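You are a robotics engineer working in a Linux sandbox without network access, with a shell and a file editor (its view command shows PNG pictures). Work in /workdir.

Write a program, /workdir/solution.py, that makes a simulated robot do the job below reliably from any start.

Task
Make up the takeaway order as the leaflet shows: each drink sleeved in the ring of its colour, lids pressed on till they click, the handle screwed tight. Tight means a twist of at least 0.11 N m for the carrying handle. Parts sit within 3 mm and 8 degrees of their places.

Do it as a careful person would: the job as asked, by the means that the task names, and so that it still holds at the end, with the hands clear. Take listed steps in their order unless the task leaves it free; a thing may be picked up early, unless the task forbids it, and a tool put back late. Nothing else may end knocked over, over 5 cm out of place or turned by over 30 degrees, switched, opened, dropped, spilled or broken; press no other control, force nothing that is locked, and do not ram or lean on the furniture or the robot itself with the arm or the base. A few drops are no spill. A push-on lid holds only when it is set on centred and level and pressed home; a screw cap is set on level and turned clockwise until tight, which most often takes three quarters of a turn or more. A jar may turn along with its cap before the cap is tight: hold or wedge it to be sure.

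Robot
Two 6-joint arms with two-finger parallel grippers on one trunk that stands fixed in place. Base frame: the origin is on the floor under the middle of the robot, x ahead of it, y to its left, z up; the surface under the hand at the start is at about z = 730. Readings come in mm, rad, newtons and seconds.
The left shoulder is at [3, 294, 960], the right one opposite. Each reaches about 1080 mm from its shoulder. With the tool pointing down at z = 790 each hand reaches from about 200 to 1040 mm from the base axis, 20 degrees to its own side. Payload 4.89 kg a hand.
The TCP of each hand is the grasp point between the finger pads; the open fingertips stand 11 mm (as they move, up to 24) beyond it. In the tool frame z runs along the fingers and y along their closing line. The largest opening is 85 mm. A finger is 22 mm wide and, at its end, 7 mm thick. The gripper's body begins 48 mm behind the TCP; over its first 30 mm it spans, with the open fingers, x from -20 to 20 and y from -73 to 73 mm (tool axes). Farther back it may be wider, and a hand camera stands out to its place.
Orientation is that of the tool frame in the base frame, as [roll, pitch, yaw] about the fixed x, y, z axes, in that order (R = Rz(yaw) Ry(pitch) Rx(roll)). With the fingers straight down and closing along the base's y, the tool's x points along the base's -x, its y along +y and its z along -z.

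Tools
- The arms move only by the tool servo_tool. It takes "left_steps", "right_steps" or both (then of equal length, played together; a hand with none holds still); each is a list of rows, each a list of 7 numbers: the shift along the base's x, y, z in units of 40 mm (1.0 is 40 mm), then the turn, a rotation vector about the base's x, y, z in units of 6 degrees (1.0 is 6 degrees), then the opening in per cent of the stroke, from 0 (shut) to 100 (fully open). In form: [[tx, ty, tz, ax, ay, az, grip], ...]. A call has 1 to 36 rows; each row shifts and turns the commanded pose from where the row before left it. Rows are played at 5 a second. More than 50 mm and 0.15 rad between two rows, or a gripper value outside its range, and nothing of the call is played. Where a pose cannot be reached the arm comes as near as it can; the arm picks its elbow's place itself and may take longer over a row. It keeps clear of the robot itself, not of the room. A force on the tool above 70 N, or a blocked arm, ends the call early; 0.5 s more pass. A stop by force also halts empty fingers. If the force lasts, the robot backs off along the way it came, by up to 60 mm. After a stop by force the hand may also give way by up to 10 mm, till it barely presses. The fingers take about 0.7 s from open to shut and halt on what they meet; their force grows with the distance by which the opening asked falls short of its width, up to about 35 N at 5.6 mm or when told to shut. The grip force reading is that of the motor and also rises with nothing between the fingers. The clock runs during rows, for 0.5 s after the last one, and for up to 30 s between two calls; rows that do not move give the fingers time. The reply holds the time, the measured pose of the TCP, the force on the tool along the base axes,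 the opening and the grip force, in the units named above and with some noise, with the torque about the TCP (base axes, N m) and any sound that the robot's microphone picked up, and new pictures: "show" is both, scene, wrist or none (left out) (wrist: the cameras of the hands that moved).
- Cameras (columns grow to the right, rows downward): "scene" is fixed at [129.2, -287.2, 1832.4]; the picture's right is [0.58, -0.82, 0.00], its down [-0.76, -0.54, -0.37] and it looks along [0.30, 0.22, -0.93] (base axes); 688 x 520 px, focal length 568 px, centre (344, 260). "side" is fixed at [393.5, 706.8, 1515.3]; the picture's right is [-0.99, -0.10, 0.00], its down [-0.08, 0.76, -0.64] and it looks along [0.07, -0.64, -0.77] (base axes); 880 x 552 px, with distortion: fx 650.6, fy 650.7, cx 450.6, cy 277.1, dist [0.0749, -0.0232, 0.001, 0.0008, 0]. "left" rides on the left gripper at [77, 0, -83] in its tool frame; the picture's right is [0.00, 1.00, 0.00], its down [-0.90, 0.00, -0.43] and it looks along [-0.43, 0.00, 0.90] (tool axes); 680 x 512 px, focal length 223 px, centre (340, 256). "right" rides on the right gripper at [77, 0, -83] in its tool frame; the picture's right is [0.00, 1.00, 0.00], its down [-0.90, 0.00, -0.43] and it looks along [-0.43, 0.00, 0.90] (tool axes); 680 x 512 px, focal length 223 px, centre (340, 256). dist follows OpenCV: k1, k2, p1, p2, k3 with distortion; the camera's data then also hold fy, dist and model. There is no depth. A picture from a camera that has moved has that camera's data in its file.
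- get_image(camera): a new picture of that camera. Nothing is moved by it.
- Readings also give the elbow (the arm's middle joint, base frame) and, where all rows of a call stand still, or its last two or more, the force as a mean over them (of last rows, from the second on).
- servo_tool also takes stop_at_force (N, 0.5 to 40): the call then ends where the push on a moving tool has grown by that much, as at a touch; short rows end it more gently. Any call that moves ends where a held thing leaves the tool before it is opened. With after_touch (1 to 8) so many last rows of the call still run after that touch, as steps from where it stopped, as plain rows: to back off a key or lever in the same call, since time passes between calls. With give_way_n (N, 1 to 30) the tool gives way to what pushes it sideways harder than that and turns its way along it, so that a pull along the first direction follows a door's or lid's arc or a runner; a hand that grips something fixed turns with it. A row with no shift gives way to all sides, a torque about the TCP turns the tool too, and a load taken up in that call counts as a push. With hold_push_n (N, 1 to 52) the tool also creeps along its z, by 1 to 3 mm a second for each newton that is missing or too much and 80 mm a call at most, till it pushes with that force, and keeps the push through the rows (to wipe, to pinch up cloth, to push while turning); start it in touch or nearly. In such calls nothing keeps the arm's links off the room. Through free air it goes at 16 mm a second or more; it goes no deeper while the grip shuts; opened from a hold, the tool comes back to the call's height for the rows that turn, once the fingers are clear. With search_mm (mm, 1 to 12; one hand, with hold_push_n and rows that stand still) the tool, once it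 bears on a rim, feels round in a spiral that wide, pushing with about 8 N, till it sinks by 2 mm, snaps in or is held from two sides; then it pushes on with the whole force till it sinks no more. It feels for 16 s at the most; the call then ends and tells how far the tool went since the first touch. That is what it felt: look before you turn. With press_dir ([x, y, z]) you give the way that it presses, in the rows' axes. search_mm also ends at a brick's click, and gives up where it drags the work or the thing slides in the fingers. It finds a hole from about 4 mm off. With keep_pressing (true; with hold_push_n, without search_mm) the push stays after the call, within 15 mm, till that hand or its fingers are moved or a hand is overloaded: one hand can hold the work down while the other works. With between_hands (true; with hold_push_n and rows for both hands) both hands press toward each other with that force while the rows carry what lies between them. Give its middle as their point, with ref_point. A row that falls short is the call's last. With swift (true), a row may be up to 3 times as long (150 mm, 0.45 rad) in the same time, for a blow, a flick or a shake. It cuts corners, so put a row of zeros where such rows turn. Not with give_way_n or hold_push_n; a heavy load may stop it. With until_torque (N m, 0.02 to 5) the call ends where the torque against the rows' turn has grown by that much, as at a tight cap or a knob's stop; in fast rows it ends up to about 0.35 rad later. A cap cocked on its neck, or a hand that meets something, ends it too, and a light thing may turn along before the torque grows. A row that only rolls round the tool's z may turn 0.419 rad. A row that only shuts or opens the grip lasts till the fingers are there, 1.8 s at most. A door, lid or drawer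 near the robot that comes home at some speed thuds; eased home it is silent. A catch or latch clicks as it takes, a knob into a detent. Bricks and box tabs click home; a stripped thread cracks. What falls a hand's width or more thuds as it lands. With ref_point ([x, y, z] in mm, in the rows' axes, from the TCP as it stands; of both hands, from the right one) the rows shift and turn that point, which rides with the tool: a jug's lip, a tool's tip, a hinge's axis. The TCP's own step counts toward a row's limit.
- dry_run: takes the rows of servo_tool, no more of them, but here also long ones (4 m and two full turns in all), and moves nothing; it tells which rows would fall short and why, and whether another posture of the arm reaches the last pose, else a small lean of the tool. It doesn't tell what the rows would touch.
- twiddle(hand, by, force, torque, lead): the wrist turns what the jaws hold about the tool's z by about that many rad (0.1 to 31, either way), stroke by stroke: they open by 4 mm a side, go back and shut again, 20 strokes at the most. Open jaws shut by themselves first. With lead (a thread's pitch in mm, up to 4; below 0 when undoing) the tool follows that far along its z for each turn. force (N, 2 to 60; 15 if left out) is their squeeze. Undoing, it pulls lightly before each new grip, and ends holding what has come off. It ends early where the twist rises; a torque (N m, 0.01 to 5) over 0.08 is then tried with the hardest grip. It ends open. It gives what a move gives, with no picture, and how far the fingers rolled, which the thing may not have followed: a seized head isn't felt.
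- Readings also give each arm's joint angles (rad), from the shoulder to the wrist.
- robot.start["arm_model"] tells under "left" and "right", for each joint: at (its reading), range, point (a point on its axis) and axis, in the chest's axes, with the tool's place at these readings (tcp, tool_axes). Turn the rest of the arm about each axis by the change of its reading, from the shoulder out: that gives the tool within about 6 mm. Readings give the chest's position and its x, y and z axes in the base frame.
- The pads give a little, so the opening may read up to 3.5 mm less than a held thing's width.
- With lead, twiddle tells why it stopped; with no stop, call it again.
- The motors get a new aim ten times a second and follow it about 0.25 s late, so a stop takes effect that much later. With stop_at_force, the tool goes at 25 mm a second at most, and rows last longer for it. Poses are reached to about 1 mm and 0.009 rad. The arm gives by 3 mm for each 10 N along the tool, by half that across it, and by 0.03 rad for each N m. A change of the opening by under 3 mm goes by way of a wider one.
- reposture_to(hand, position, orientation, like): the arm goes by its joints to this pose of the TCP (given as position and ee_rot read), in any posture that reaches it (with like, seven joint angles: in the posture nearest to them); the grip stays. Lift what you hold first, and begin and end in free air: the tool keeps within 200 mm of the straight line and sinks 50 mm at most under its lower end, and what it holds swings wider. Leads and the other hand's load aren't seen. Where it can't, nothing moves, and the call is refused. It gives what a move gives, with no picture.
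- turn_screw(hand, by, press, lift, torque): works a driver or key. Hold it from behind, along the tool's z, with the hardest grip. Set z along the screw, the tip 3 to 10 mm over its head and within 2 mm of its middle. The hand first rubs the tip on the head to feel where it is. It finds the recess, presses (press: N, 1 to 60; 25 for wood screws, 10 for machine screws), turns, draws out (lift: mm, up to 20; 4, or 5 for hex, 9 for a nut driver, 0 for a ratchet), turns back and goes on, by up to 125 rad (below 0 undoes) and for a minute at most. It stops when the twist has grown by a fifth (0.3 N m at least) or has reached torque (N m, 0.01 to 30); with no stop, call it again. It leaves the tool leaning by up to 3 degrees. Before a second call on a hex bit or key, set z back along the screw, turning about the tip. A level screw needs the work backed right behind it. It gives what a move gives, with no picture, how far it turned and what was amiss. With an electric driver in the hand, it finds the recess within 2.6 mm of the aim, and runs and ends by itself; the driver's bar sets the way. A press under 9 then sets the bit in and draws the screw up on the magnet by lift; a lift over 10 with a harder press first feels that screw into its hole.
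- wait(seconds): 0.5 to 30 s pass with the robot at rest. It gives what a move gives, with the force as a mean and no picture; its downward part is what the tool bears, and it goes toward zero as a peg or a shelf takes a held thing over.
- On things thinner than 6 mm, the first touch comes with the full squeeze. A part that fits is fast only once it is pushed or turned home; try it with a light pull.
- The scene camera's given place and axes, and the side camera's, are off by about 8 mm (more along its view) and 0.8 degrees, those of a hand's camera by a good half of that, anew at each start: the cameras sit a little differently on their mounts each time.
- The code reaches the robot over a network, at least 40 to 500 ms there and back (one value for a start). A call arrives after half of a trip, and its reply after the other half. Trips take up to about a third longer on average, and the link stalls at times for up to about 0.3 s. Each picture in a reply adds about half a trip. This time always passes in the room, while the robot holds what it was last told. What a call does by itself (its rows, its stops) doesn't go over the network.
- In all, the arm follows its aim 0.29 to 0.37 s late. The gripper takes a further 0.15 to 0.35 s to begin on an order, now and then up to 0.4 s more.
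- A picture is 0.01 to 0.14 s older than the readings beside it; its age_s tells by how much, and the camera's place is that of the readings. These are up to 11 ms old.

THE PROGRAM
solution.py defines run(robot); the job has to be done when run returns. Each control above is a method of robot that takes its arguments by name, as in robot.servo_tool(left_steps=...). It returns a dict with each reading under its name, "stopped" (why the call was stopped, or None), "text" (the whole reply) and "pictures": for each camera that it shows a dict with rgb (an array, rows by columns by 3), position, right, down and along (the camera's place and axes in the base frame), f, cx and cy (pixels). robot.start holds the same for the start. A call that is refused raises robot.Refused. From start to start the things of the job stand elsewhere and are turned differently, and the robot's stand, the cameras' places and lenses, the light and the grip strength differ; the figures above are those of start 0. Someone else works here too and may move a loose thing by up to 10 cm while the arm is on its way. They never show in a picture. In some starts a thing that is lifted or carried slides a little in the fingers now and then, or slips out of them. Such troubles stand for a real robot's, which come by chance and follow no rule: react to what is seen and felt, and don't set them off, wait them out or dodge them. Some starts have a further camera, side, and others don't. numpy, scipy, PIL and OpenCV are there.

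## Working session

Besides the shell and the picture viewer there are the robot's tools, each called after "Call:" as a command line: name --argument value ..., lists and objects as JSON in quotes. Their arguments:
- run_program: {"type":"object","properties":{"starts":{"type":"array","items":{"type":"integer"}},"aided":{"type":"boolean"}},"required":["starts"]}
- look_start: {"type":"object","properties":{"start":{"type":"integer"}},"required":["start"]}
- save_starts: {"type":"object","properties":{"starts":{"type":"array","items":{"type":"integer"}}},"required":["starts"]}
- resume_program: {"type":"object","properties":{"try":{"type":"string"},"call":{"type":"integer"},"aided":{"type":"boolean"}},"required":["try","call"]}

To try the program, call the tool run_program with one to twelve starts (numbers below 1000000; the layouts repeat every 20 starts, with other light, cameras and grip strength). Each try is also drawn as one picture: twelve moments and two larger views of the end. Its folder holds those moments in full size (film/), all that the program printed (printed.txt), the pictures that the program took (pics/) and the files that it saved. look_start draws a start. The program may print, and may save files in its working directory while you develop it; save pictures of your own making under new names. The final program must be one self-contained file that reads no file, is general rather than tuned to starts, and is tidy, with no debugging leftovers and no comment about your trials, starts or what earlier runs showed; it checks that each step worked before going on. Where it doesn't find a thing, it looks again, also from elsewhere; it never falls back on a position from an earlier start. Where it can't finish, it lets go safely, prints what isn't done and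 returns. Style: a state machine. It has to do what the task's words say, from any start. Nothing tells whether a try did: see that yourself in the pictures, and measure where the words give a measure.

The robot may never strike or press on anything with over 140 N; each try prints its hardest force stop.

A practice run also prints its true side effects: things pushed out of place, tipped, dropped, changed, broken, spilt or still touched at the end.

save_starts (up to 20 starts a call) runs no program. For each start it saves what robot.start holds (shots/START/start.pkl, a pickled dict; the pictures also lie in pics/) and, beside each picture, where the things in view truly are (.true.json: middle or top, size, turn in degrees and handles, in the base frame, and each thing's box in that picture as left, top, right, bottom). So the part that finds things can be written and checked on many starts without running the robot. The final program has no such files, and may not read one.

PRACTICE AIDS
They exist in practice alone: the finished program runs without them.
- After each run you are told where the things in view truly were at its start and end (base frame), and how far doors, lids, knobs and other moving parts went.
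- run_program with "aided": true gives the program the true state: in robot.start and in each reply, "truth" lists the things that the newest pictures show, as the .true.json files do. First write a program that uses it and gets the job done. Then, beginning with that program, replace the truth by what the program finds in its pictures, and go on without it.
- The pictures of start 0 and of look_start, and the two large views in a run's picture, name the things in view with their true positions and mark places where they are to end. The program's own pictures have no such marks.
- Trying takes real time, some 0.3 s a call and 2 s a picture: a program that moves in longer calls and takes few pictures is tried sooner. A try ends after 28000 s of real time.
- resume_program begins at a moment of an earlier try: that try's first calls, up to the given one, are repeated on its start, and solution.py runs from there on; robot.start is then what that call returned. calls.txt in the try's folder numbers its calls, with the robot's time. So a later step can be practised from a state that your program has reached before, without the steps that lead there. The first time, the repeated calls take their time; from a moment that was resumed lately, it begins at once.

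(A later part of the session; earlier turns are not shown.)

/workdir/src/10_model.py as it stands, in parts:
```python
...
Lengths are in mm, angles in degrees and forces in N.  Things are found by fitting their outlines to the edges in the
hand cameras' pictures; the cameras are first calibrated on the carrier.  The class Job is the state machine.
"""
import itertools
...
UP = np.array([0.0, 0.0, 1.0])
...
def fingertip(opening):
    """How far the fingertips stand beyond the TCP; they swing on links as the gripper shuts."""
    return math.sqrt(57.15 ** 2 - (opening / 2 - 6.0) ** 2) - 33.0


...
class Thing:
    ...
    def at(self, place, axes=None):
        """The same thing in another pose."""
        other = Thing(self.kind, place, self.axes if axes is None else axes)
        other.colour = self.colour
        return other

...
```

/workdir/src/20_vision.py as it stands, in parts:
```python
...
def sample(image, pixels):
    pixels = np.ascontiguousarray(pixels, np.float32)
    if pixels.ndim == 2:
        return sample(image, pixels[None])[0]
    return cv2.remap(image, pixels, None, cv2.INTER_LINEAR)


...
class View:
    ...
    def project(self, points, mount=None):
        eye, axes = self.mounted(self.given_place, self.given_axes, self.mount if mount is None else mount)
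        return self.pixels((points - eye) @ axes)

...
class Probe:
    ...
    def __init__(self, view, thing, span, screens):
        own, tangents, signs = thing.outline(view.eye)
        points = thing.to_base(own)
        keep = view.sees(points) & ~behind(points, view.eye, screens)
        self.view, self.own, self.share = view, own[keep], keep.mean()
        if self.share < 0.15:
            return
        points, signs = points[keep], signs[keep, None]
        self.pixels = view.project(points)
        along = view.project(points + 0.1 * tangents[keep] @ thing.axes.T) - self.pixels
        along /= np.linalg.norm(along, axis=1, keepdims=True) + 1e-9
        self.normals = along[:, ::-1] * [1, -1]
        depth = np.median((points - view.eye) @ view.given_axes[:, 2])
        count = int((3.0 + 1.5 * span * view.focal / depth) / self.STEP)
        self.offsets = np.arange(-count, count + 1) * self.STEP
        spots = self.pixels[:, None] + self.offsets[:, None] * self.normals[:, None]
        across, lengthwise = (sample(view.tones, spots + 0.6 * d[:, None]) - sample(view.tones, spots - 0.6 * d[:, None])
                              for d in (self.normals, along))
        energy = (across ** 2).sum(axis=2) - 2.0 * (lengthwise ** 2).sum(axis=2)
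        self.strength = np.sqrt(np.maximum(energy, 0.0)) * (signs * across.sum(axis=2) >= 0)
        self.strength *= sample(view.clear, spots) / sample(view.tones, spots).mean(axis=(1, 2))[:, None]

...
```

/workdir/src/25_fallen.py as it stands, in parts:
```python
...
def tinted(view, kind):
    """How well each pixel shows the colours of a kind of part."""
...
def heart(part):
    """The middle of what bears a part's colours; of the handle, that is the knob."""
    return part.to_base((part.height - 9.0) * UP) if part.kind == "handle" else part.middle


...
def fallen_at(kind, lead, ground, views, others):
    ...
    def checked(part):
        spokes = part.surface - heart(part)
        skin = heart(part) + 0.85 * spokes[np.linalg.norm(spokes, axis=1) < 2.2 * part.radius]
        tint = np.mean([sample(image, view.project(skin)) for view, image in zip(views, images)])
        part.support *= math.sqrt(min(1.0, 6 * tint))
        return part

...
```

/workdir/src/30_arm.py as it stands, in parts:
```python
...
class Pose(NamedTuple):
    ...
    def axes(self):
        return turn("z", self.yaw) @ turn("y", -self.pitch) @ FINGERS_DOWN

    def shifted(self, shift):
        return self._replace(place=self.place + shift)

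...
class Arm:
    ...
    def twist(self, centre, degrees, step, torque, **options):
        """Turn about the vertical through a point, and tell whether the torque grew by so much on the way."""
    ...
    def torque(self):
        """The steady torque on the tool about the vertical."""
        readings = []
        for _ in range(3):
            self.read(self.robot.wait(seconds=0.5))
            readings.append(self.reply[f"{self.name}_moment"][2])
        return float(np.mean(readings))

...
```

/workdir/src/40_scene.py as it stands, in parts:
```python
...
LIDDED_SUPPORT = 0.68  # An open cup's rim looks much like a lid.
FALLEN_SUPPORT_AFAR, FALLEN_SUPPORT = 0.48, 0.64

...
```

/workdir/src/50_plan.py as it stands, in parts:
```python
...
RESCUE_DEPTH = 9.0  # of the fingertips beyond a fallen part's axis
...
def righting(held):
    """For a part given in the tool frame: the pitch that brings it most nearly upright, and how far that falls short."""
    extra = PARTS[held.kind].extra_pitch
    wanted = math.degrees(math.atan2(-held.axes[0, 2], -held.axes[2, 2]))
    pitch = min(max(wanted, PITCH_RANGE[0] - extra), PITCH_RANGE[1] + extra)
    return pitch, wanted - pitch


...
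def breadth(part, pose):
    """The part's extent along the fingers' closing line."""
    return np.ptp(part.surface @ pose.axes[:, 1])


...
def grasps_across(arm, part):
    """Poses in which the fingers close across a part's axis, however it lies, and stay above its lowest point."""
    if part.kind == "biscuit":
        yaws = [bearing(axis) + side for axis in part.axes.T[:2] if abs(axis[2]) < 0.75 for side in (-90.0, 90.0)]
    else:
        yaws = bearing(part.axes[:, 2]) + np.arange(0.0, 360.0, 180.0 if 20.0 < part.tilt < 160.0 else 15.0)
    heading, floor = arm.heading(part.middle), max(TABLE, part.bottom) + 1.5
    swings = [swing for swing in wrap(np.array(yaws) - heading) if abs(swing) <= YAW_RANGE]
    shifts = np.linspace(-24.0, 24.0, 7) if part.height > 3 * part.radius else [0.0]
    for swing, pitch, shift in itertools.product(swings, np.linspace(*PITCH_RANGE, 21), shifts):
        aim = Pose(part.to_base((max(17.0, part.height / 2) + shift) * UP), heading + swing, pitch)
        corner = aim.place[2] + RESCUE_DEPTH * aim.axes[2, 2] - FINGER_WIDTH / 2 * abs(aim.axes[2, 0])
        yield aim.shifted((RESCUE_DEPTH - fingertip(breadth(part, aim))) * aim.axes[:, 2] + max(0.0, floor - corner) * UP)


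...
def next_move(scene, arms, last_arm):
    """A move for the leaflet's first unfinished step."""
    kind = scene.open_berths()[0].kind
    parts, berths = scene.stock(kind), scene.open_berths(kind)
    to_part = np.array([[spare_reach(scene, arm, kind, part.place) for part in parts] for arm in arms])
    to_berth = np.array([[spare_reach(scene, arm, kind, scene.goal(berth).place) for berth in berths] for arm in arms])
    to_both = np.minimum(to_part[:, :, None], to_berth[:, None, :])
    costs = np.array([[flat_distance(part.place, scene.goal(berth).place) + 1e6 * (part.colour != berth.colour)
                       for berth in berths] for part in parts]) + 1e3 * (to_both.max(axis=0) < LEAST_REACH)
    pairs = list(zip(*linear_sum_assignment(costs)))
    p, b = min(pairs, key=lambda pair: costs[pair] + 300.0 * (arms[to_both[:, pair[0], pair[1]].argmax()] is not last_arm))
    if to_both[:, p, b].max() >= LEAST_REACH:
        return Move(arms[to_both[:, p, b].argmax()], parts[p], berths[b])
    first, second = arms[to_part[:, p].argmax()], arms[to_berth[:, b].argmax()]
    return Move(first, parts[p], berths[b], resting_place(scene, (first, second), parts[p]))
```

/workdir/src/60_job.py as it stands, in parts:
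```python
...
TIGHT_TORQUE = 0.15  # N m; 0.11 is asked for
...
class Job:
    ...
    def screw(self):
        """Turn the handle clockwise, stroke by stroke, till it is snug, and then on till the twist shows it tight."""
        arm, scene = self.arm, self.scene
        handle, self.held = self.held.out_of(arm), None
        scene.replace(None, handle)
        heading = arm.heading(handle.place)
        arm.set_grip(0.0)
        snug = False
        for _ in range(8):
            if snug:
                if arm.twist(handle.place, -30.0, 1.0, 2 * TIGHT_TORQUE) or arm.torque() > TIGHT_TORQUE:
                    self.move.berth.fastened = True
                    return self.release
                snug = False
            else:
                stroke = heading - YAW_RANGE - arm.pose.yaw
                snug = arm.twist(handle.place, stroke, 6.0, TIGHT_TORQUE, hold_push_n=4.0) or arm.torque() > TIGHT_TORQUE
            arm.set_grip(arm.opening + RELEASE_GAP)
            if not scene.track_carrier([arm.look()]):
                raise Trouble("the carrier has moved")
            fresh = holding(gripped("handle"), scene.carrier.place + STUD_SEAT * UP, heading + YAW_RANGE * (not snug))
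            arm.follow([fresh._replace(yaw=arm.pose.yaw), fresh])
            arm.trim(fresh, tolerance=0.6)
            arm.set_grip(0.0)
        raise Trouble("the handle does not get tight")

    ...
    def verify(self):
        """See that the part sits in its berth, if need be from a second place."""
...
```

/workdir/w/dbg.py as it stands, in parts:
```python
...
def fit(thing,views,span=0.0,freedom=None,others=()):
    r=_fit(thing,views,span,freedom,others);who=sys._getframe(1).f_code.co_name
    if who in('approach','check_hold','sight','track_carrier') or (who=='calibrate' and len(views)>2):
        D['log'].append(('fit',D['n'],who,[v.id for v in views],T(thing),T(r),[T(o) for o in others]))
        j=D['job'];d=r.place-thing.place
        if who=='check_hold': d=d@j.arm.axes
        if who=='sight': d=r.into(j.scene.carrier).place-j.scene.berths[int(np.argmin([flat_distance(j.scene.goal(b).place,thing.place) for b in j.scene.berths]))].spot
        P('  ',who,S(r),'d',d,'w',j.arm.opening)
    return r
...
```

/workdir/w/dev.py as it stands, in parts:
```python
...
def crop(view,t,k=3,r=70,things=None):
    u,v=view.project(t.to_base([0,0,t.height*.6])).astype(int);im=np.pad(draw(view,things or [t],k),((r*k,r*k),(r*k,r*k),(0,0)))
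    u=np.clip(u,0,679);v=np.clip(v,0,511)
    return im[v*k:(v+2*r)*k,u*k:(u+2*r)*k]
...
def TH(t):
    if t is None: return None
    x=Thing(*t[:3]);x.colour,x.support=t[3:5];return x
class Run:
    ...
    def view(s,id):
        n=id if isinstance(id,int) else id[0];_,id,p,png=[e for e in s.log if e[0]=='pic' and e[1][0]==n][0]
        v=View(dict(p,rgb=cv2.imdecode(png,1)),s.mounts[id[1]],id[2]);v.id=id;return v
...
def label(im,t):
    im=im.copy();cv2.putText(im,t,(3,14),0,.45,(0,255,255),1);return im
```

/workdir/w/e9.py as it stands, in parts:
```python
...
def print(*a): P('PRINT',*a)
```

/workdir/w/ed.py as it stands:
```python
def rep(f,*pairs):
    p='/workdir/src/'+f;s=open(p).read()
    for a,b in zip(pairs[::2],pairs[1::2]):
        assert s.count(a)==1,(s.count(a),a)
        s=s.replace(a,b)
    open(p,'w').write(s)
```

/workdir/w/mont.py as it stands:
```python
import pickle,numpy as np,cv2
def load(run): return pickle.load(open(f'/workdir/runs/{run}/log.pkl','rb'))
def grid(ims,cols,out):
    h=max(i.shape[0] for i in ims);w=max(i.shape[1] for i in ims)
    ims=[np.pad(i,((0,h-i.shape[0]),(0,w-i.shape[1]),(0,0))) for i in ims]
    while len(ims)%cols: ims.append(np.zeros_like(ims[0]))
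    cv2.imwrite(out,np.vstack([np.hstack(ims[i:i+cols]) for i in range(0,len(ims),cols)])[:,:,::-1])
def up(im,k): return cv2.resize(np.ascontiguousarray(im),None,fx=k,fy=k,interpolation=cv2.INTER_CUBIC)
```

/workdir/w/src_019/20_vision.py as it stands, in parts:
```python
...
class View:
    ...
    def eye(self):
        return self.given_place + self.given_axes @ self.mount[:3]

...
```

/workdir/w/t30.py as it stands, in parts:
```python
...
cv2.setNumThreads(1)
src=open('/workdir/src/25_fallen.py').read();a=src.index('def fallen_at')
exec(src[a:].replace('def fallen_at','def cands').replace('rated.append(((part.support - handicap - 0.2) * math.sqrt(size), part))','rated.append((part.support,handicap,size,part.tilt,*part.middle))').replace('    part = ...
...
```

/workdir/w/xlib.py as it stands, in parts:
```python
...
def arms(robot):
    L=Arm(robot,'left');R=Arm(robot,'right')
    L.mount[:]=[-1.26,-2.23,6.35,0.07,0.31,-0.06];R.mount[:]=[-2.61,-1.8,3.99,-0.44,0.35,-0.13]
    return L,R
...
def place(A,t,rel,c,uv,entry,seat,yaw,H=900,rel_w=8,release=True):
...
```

```bash
cd /workdir/w && cat > p.py <<'EOF'
from ed import rep
rep('20_vision.py',
'''        across, lengthwise = (sample(view.tones, spots + 0.6 * d[:, None]) - sample(view.tones, spots - 0.6 * d[:, None])
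                              for d in (self.normals, along))
''','''        across, lengthwise = (sample(view.tones, spots + step) - sample(view.tones, spots - step)
                              for step in (0.6 * self.normals[:, None], 0.6 * along[:, None]))
''')
rep('50_plan.py',
'"""For a part given in the tool frame: the pitch that brings it most nearly upright, and how far that falls short."""',
'"""For a part given in the tool frame: the pitch that brings it nearest to upright, and how far that falls short."""',
'''        yield aim.shifted((RESCUE_DEPTH - fingertip(breadth(part, aim))) * aim.axes[:, 2] + max(0.0, floor - corner) * UP)
''','''        depth = RESCUE_DEPTH - fingertip(breadth(part, aim))
        yield aim.shifted(depth * aim.axes[:, 2] + max(0.0, floor - corner) * UP)
''',
'''    pairs = list(zip(*linear_sum_assignment(costs)))
    p, b = min(pairs, key=lambda pair: costs[pair] + 300.0 * (arms[to_both[:, pair[0], pair[1]].argmax()] is not last_arm))
''','''    changeover = 300.0 * (to_both.argmax(axis=0) != arms.index(last_arm))
    p, b = min(zip(*linear_sum_assignment(costs)), key=lambda pair: costs[pair] + changeover[pair])
''')
rep('60_job.py',
'''                snug = arm.twist(handle.place, stroke, 6.0, TIGHT_TORQUE, hold_push_n=4.0) or arm.torque() > TIGHT_TORQUE
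''','''                stopped = arm.twist(handle.place, stroke, 6.0, TIGHT_TORQUE, hold_push_n=4.0)
                snug = stopped or arm.torque() > TIGHT_TORQUE
''')
EOF
python3 p.py; sed -i "s/who=='calibrate' and len(views)>2/who=='adjust_mount' and len(views)>2/" dbg.py; awk 'length>120{print FILENAME":"FNR": "length}' ../src/*.py; cat dev.py; grep -n "fallen sleeve" /workdir/runs/026_start126/out.txt | head -20
```

```text
import glob,pickle,time,sys
for _f in sorted(glob.glob('/workdir/src/[0-9]*.py')): exec(compile(open(_f).read(),_f,'exec'))
import mont, geo
np.set_printoptions(suppress=True,linewidth=200,precision=2)
def draw(view,things,k=1,col=(0,255,0)):
    im=mont.up(view.rgb,k)
    for t in things:
        P=t.to_base(t.outline(view.eye)[0]);s=view.sees(P)
        for (u,v),ok in zip(view.project(P),s):
            cv2.circle(im,(int((u+.5)*k),int((v+.5)*k)),0 if k<3 else 1,col if ok else (255,0,255),-1)
    return im
def crop(view,t,k=3,r=70,things=None):
    u,v=view.project(t.to_base([0,0,t.height*.6])).astype(int);im=np.pad(draw(view,things or [t],k),((r*k,r*k),(r*k,r*k),(0,0)))
    u=np.clip(u,0,679);v=np.clip(v,0,511)
    return im[v*k:(v+2*r)*k,u*k:(u+2*r)*k]
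def survey(run):
    L=mont.load(run);M={'left':np.zeros(6),'right':np.zeros(6)}
    S=[View(r['pictures'][n],M[n],85) for t,n,r in L if t=='survey']
    K={h:[View(r['pictures'][n],M[n],85) for t,n,r in L if t=='cal' and n==h] for h in M}
    return M,S,K
import json,os
def TH(t):
    if t is None: return None
    x=Thing(*t[:3]);x.colour,x.support=t[3:5];return x
class Run:
    def __init__(s,name):
        s.dir=glob.glob(f'/workdir/runs/{name}')[-1];s.log=pickle.load(open(s.dir+'/log.pkl','rb'))
        s.states=[e for e in s.log if e[0]=='state'];s.mounts=s.states[-1][3]['mounts'];s.fits=[e for e in s.log if e[0]=='fit'];s.calls={e[1]:e for e in s.log if e[0]=='call'}
    def view(s,id):
        n=id if isinstance(id,int) else id[0];_,id,p,png=[e for e in s.log if e[0]=='pic' and e[1][0]==n][0]
        v=View(dict(p,rgb=cv2.imdecode(png,1)),s.mounts[id[1]],id[2]);v.id=id;return v
    def scene(s,n):
        d=[e for e in s.states if e[1]<=n][-1][3];sc=Scene();sc.carrier=TH(d['carrier']);sc.leaflet=TH(d['leaflet']);sc.loose=[TH(t) for t in d['loose']];sc.seen=[TH(t) for t in d['seen']]
        for b,t in zip(sc.berths,d['berths']): b.part=TH(t)
        return sc,d
def label(im,t):
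    im=im.copy();cv2.putText(im,t,(3,14),0,.45,(0,255,255),1);return im
556:[964 2206]    fallen sleeve 4 lead [530.  86. 732.] mid [546.3  90.3 753.7] tilt 1 bottom 6.4 sup 0.71
557:[971 2235]    fallen sleeve 5 lead [546.3  90.3 753.7] mid [546.2  90.3 753. ] tilt 0 bottom 6.0 sup 0.59
558:[971 2235]    fallen sleeve 4 lead [522. 366. 804.] mid [532.7 384.4 757. ] tilt 83 bottom 0.0 sup 0.13
559:[971 2235]    fallen sleeve 4 lead [ 686. -190.  852.] mid [ 704.8 -181.2  757. ] tilt 83 bottom 0.0 sup 0.10
560:[971 2235]    fallen sleeve 4 lead [ 698. -262.  732.] mid [ 693.9 -273.   757. ] tilt 83 bottom 0.0 sup 0.17
572:[991 2283]    fallen sleeve 4 lead [526.  86. 744.] mid [545.9  89.8 754.8] tilt 4 bottom 6.0 sup 0.73
573:[998 2311]    fallen sleeve 5 lead [545.9  89.8 754.8] mid [546.2  90.3 753. ] tilt 0 bottom 6.0 sup 0.57
574:[998 2311]    fallen sleeve 4 lead [554. 110. 768.] mid [544.4  93.2 756. ] tilt 9 bottom 5.2 sup 0.57
575:[1004 2338]    fallen sleeve 5 lead [544.4  93.2 756. ] mid [546.4  90.2 753. ] tilt 0 bottom 6.0 sup 0.57
576:[1004 2338]    fallen sleeve 4 lead [486. 378. 852.] mid [485.1 363.3 855.2] tilt 95 bottom 94.9 sup 0.17
577:[1004 2338]    fallen sleeve 4 lead [874. 258. 852.] mid [863.1 250.6 757. ] tilt 83 bottom 0.0 sup 0.09
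578:[1004 2338]    fallen sleeve 4 lead [810. 298. 780.] mid [827.9 286.  757. ] tilt 83 bottom 0.0 sup 0.26
579:[1004 2338]    fallen sleeve 4 lead [934. 298. 732.] mid [940.8 303.3 757. ] tilt 83 bottom 0.0 sup 0.19
580:[1004 2338]    fallen sleeve 4 lead [930. 406. 732.] mid [940.1 410.8 757. ] tilt 83 bottom 0.0 sup 0.11
581:[1004 2338]    fallen sleeve 4 lead [934. 502. 732.] mid [918.3 517.1 768.9] tilt 119 bottom 5.3 sup 0.18
593:[1024 2400]    fallen sleeve 4 lead [702. -58. 768.] mid [686.2 -68.2 765. ] tilt 11 bottom 13.6 sup 0.59
594:[1024 2400]    fallen sleeve 4 lead [522.  86. 756.] mid [543.1  90.4 755.9] tilt 9 bottom 5.1 sup 0.62
595:[1031 2432]    fallen sleeve 5 lead [543.1  90.4 755.9] mid [546.2  90.2 753. ] tilt 0 bottom 6.0 sup 0.55
596:[1031 2432]    fallen sleeve 4 lead [470. 346. 852.] mid [477.9 357.3 865. ] tilt 111 bottom 101.8 sup 0.12
597:[1031 2432]    fallen sleeve 4 lead [ 654. -182.  852.] mid [ 660.8 -178.8  844.7] tilt 88 bottom 86.2 sup 0.19
```

```bash
cd /workdir/w && cat > t26.py <<'EOF'
from dev import *
ims=[]
rows=[]
for r in sorted(glob.glob('/workdir/runs/02[1-6]_*')):
    if not os.path.exists(r+'/log.pkl'): continue
    try: R=Run(r.split('/')[-1])
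    except Exception as ex: continue
    last=None
    for e in R.fits:
        if e[2]=='fallen' and len(e[3])==5:
            t=TH(e[5])
            if last is not None and np.linalg.norm(t.middle-last)<3: continue
            last=t.middle
            try: V=[R.view(i) for i in e[3]]
            except Exception: continue
            I=[tinted(v,t.kind) for v in V]
            spokes=t.surface-heart(t);sp=spokes[np.linalg.norm(spokes,axis=1)<2.2*t.radius]
            tt=[np.mean([sample(i,v.project(heart(t)+k*sp)) for v,i in zip(V,I)]) for k in (.85,.95)]
            f=fit(t,V,0.,np.eye(6),[TH(o) for o in e[6]])
            new=f.support*math.sqrt(min(1,6*tt[0]))
            if new<.72 and t.place[0]<1000 and f.support>.45:
                print(len(ims)//2,r[-12:],e[1],t.kind,'tilt %.0f sup %.2f raw %.2f tint %.2f %.2f new %.2f'%(t.tilt,t.support,f.support,*tt,new))
                ims+=[label(crop(V[0],t,2,45),'%d %s %.2f'%(len(ims)//2,t.kind,new)),crop(V[2],t,2,45,[t.at(t.place+500)])]
mont.grid(ims,10,'a.png')
EOF
python3 t26.py
```

```text
0 021_start103 80 biscuit tilt 90 sup 0.48 raw 0.50 tint 0.18 0.17 new 0.50
1 021_start103 86 biscuit tilt 90 sup 0.54 raw 0.55 tint 0.18 0.18 new 0.55
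2 021_start103 106 biscuit tilt 180 sup 0.75 raw 0.77 tint 0.10 0.09 new 0.58
3 021_start103 138 biscuit tilt 90 sup 0.53 raw 0.53 tint 0.21 0.20 new 0.53
4 021_start103 173 biscuit tilt 90 sup 0.50 raw 0.49 tint 0.21 0.20 new 0.49
5 021_start103 200 biscuit tilt 90 sup 0.55 raw 0.55 tint 0.21 0.19 new 0.55
6 021_start103 206 biscuit tilt 90 sup 0.50 raw 0.52 tint 0.22 0.19 new 0.52
7 021_start103 212 biscuit tilt 90 sup 0.40 raw 0.46 tint 0.20 0.19 new 0.46
8 021_start103 239 biscuit tilt 90 sup 0.53 raw 0.53 tint 0.22 0.20 new 0.53
9 021_start103 266 biscuit tilt 90 sup 0.50 raw 0.51 tint 0.23 0.23 new 0.51
10 021_start103 272 biscuit tilt 90 sup 0.52 raw 0.58 tint 0.14 0.13 new 0.53
11 021_start103 299 biscuit tilt 90 sup 0.51 raw 0.55 tint 0.22 0.20 new 0.55
12 021_start103 305 biscuit tilt 90 sup 0.44 raw 0.46 tint 0.19 0.18 new 0.46
13 021_start103 311 biscuit tilt 90 sup 0.52 raw 0.56 tint 0.19 0.18 new 0.56
14 021_start103 338 biscuit tilt 90 sup 0.53 raw 0.59 tint 0.22 0.21 new 0.59
15 021_start103 344 biscuit tilt 90 sup 0.50 raw 0.47 tint 0.21 0.20 new 0.47
16 021_start103 350 biscuit tilt 90 sup 0.47 raw 0.47 tint 0.21 0.19 new 0.47
17 021_start103 377 biscuit tilt 0 sup 0.31 raw 0.72 tint 0.05 0.05 new 0.39
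18 021_start103 385 biscuit tilt 90 sup 0.49 raw 0.48 tint 0.22 0.20 new 0.48
19 021_start103 412 biscuit tilt 90 sup 0.55 raw 0.48 tint 0.23 0.20 new 0.48
20 021_start110 114 biscuit tilt 86 sup 0.70 raw 0.73 tint 0.15 0.14 new 0.68
21 022_start112 159 pot tilt 78 sup 0.69 raw 0.72 tint 0.27 0.24 new 0.72
22 022_start112 706 lid tilt 17 sup 0.58 raw 0.58 tint 0.49 0.43 new 0.58
23 022_start112 920 lid tilt 17 sup 0.55 raw 0.55 tint 0.47 0.42 new 0.55
24 022_start119 487 handle tilt 90 sup 0.65 raw 0.66 tint 0.23 0.24 new 0.66
25 023_start112 75 lid tilt 161 sup 0.68 raw 0.66 tint 0.51 0.47 new 0.66
26 024_start112 85 lid tilt 4 sup 0.65 raw 0.66 tint 0.79 0.70 new 0.66
27 024_start112 214 lid tilt 13 sup 0.68 raw 0.67 tint 0.89 0.83 new 0.67
28 025_start112 196 pot tilt 78 sup 0.67 raw 0.67 tint 0.35 0.30 new 0.67
29 026_start124 276 pot tilt 78 sup 0.60 raw 0.62 tint 0.37 0.29 new 0.62
30 026_start124 309 pot tilt 137 sup 0.60 raw 0.62 tint 0.79 0.66 new 0.62
31 026_start124 336 pot tilt 78 sup 0.63 raw 0.61 tint 0.37 0.29 new 0.61
32 026_start124 584 sleeve tilt 20 sup 0.62 raw 0.77 tint 0.11 0.17 new 0.63
33 026_start124 842 lid tilt 175 sup 0.71 raw 0.69 tint 0.35 0.31 new 0.69
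34 026_start126 971 sleeve tilt 0 sup 0.59 raw 0.93 tint 0.07 0.11 new 0.59
35 026_start127 75 biscuit tilt 90 sup 0.46 raw 0.47 tint 0.21 0.19 new 0.47
36 026_start127 83 biscuit tilt 90 sup 0.49 raw 0.46 tint 0.21 0.19 new 0.46
37 026_start127 110 biscuit tilt 90 sup 0.50 raw 0.52 tint 0.24 0.23 new 0.52
38 026_start127 151 biscuit tilt 90 sup 0.55 raw 0.51 tint 0.23 0.21 new 0.51
39 026_start127 159 biscuit tilt 20 sup 0.48 raw 0.47 tint 0.20 0.22 new 0.47
40 026_start127 186 biscuit tilt 90 sup 0.52 raw 0.51 tint 0.22 0.21 new 0.51
41 026_start127 192 biscuit tilt 90 sup 0.50 raw 0.52 tint 0.24 0.23 new 0.52
42 026_start127 262 biscuit tilt 90 sup 0.52 raw 0.52 tint 0.24 0.22 new 0.52
43 026_start127 289 biscuit tilt 90 sup 0.46 raw 0.48 tint 0.21 0.20 new 0.48
44 026_start127 316 biscuit tilt 90 sup 0.45 raw 0.47 tint 0.23 0.21 new 0.47
45 026_start127 322 biscuit tilt 90 sup 0.52 raw 0.51 tint 0.23 0.22 new 0.51
46 026_start127 358 biscuit tilt 92 sup 0.55 raw 0.54 tint 0.18 0.17 new 0.54
47 026_start127 393 biscuit tilt 90 sup 0.45 raw 0.47 tint 0.21 0.20 new 0.47
48 026_start127 401 biscuit tilt 90 sup 0.51 raw 0.52 tint 0.17 0.18 new 0.52
49 026_start128 672 handle tilt 90 sup 0.63 raw 0.83 tint 0.09 0.14 new 0.62
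50 026_start133 679 cup tilt 86 sup 0.61 raw 0.64 tint 0.30 0.25 new 0.64
51 026_start133 712 cup tilt 180 sup 0.35 raw 0.52 tint 0.08 0.08 new 0.36
52 026_start133 759 cup tilt 85 sup 0.64 raw 0.63 tint 0.31 0.26 new 0.63
53 026_start133 792 cup tilt 180 sup 0.32 raw 0.51 tint 0.08 0.09 new 0.35
54 026_start133 819 cup tilt 85 sup 0.63 raw 0.64 tint 0.30 0.27 new 0.64
```

View /workdir/w/a.png

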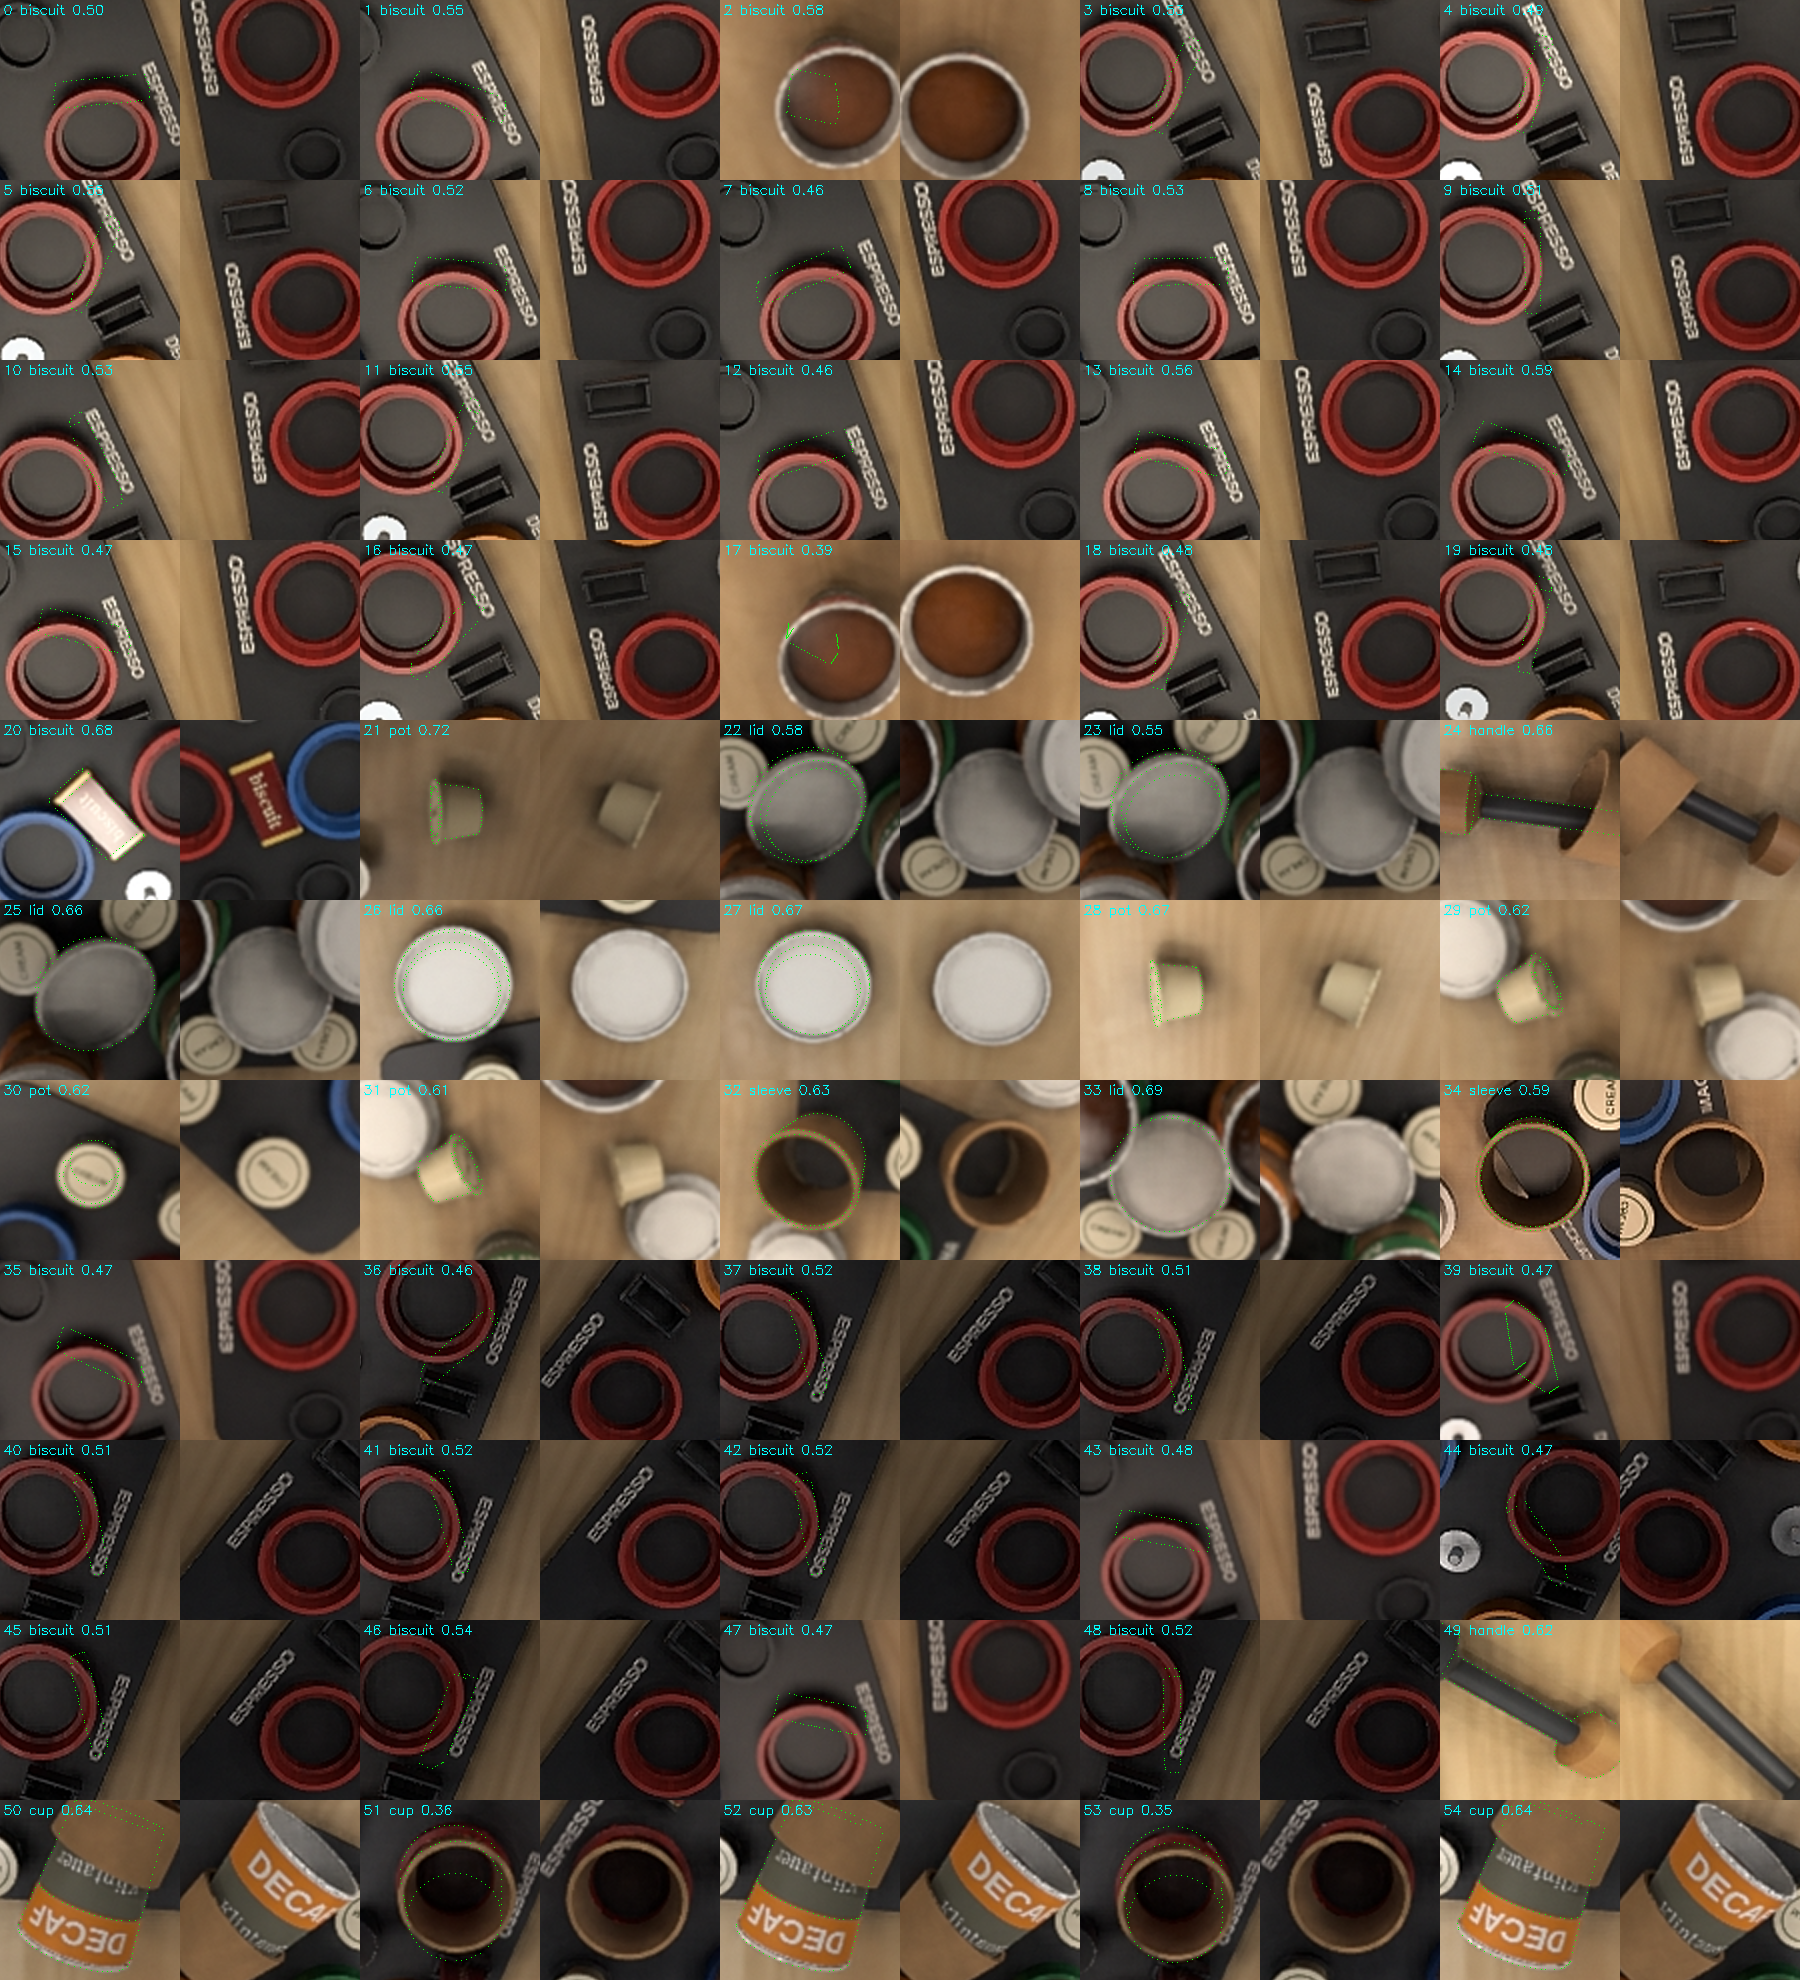

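```bash
cd /workdir/w && cat > p.py <<'EOF'
from ed import rep
rep('25_fallen.py','0.85 * spokes','0.95 * spokes')
rep('40_scene.py','0.48, 0.64','0.48, 0.59')
rep('10_model.py','''hand cameras' pictures; the cameras are first calibrated on the carrier.  The class Job is the state machine.
''','''hand cameras' pictures; the cameras are first calibrated on the carrier.  The class Job is the state machine: each part
goes through choose, approach, take, carry, align, insert (screw, press), release and verify.  A step that fails leads
to recover and a new survey; a part that has slipped out and fallen goes through search, retrieve and stand_up first.
''')
EOF
python3 p.py; sh mk.sh; awk 'length>120{print FILENAME":"FNR": "length}' ../src/*.py
```

```text
(no output)
```

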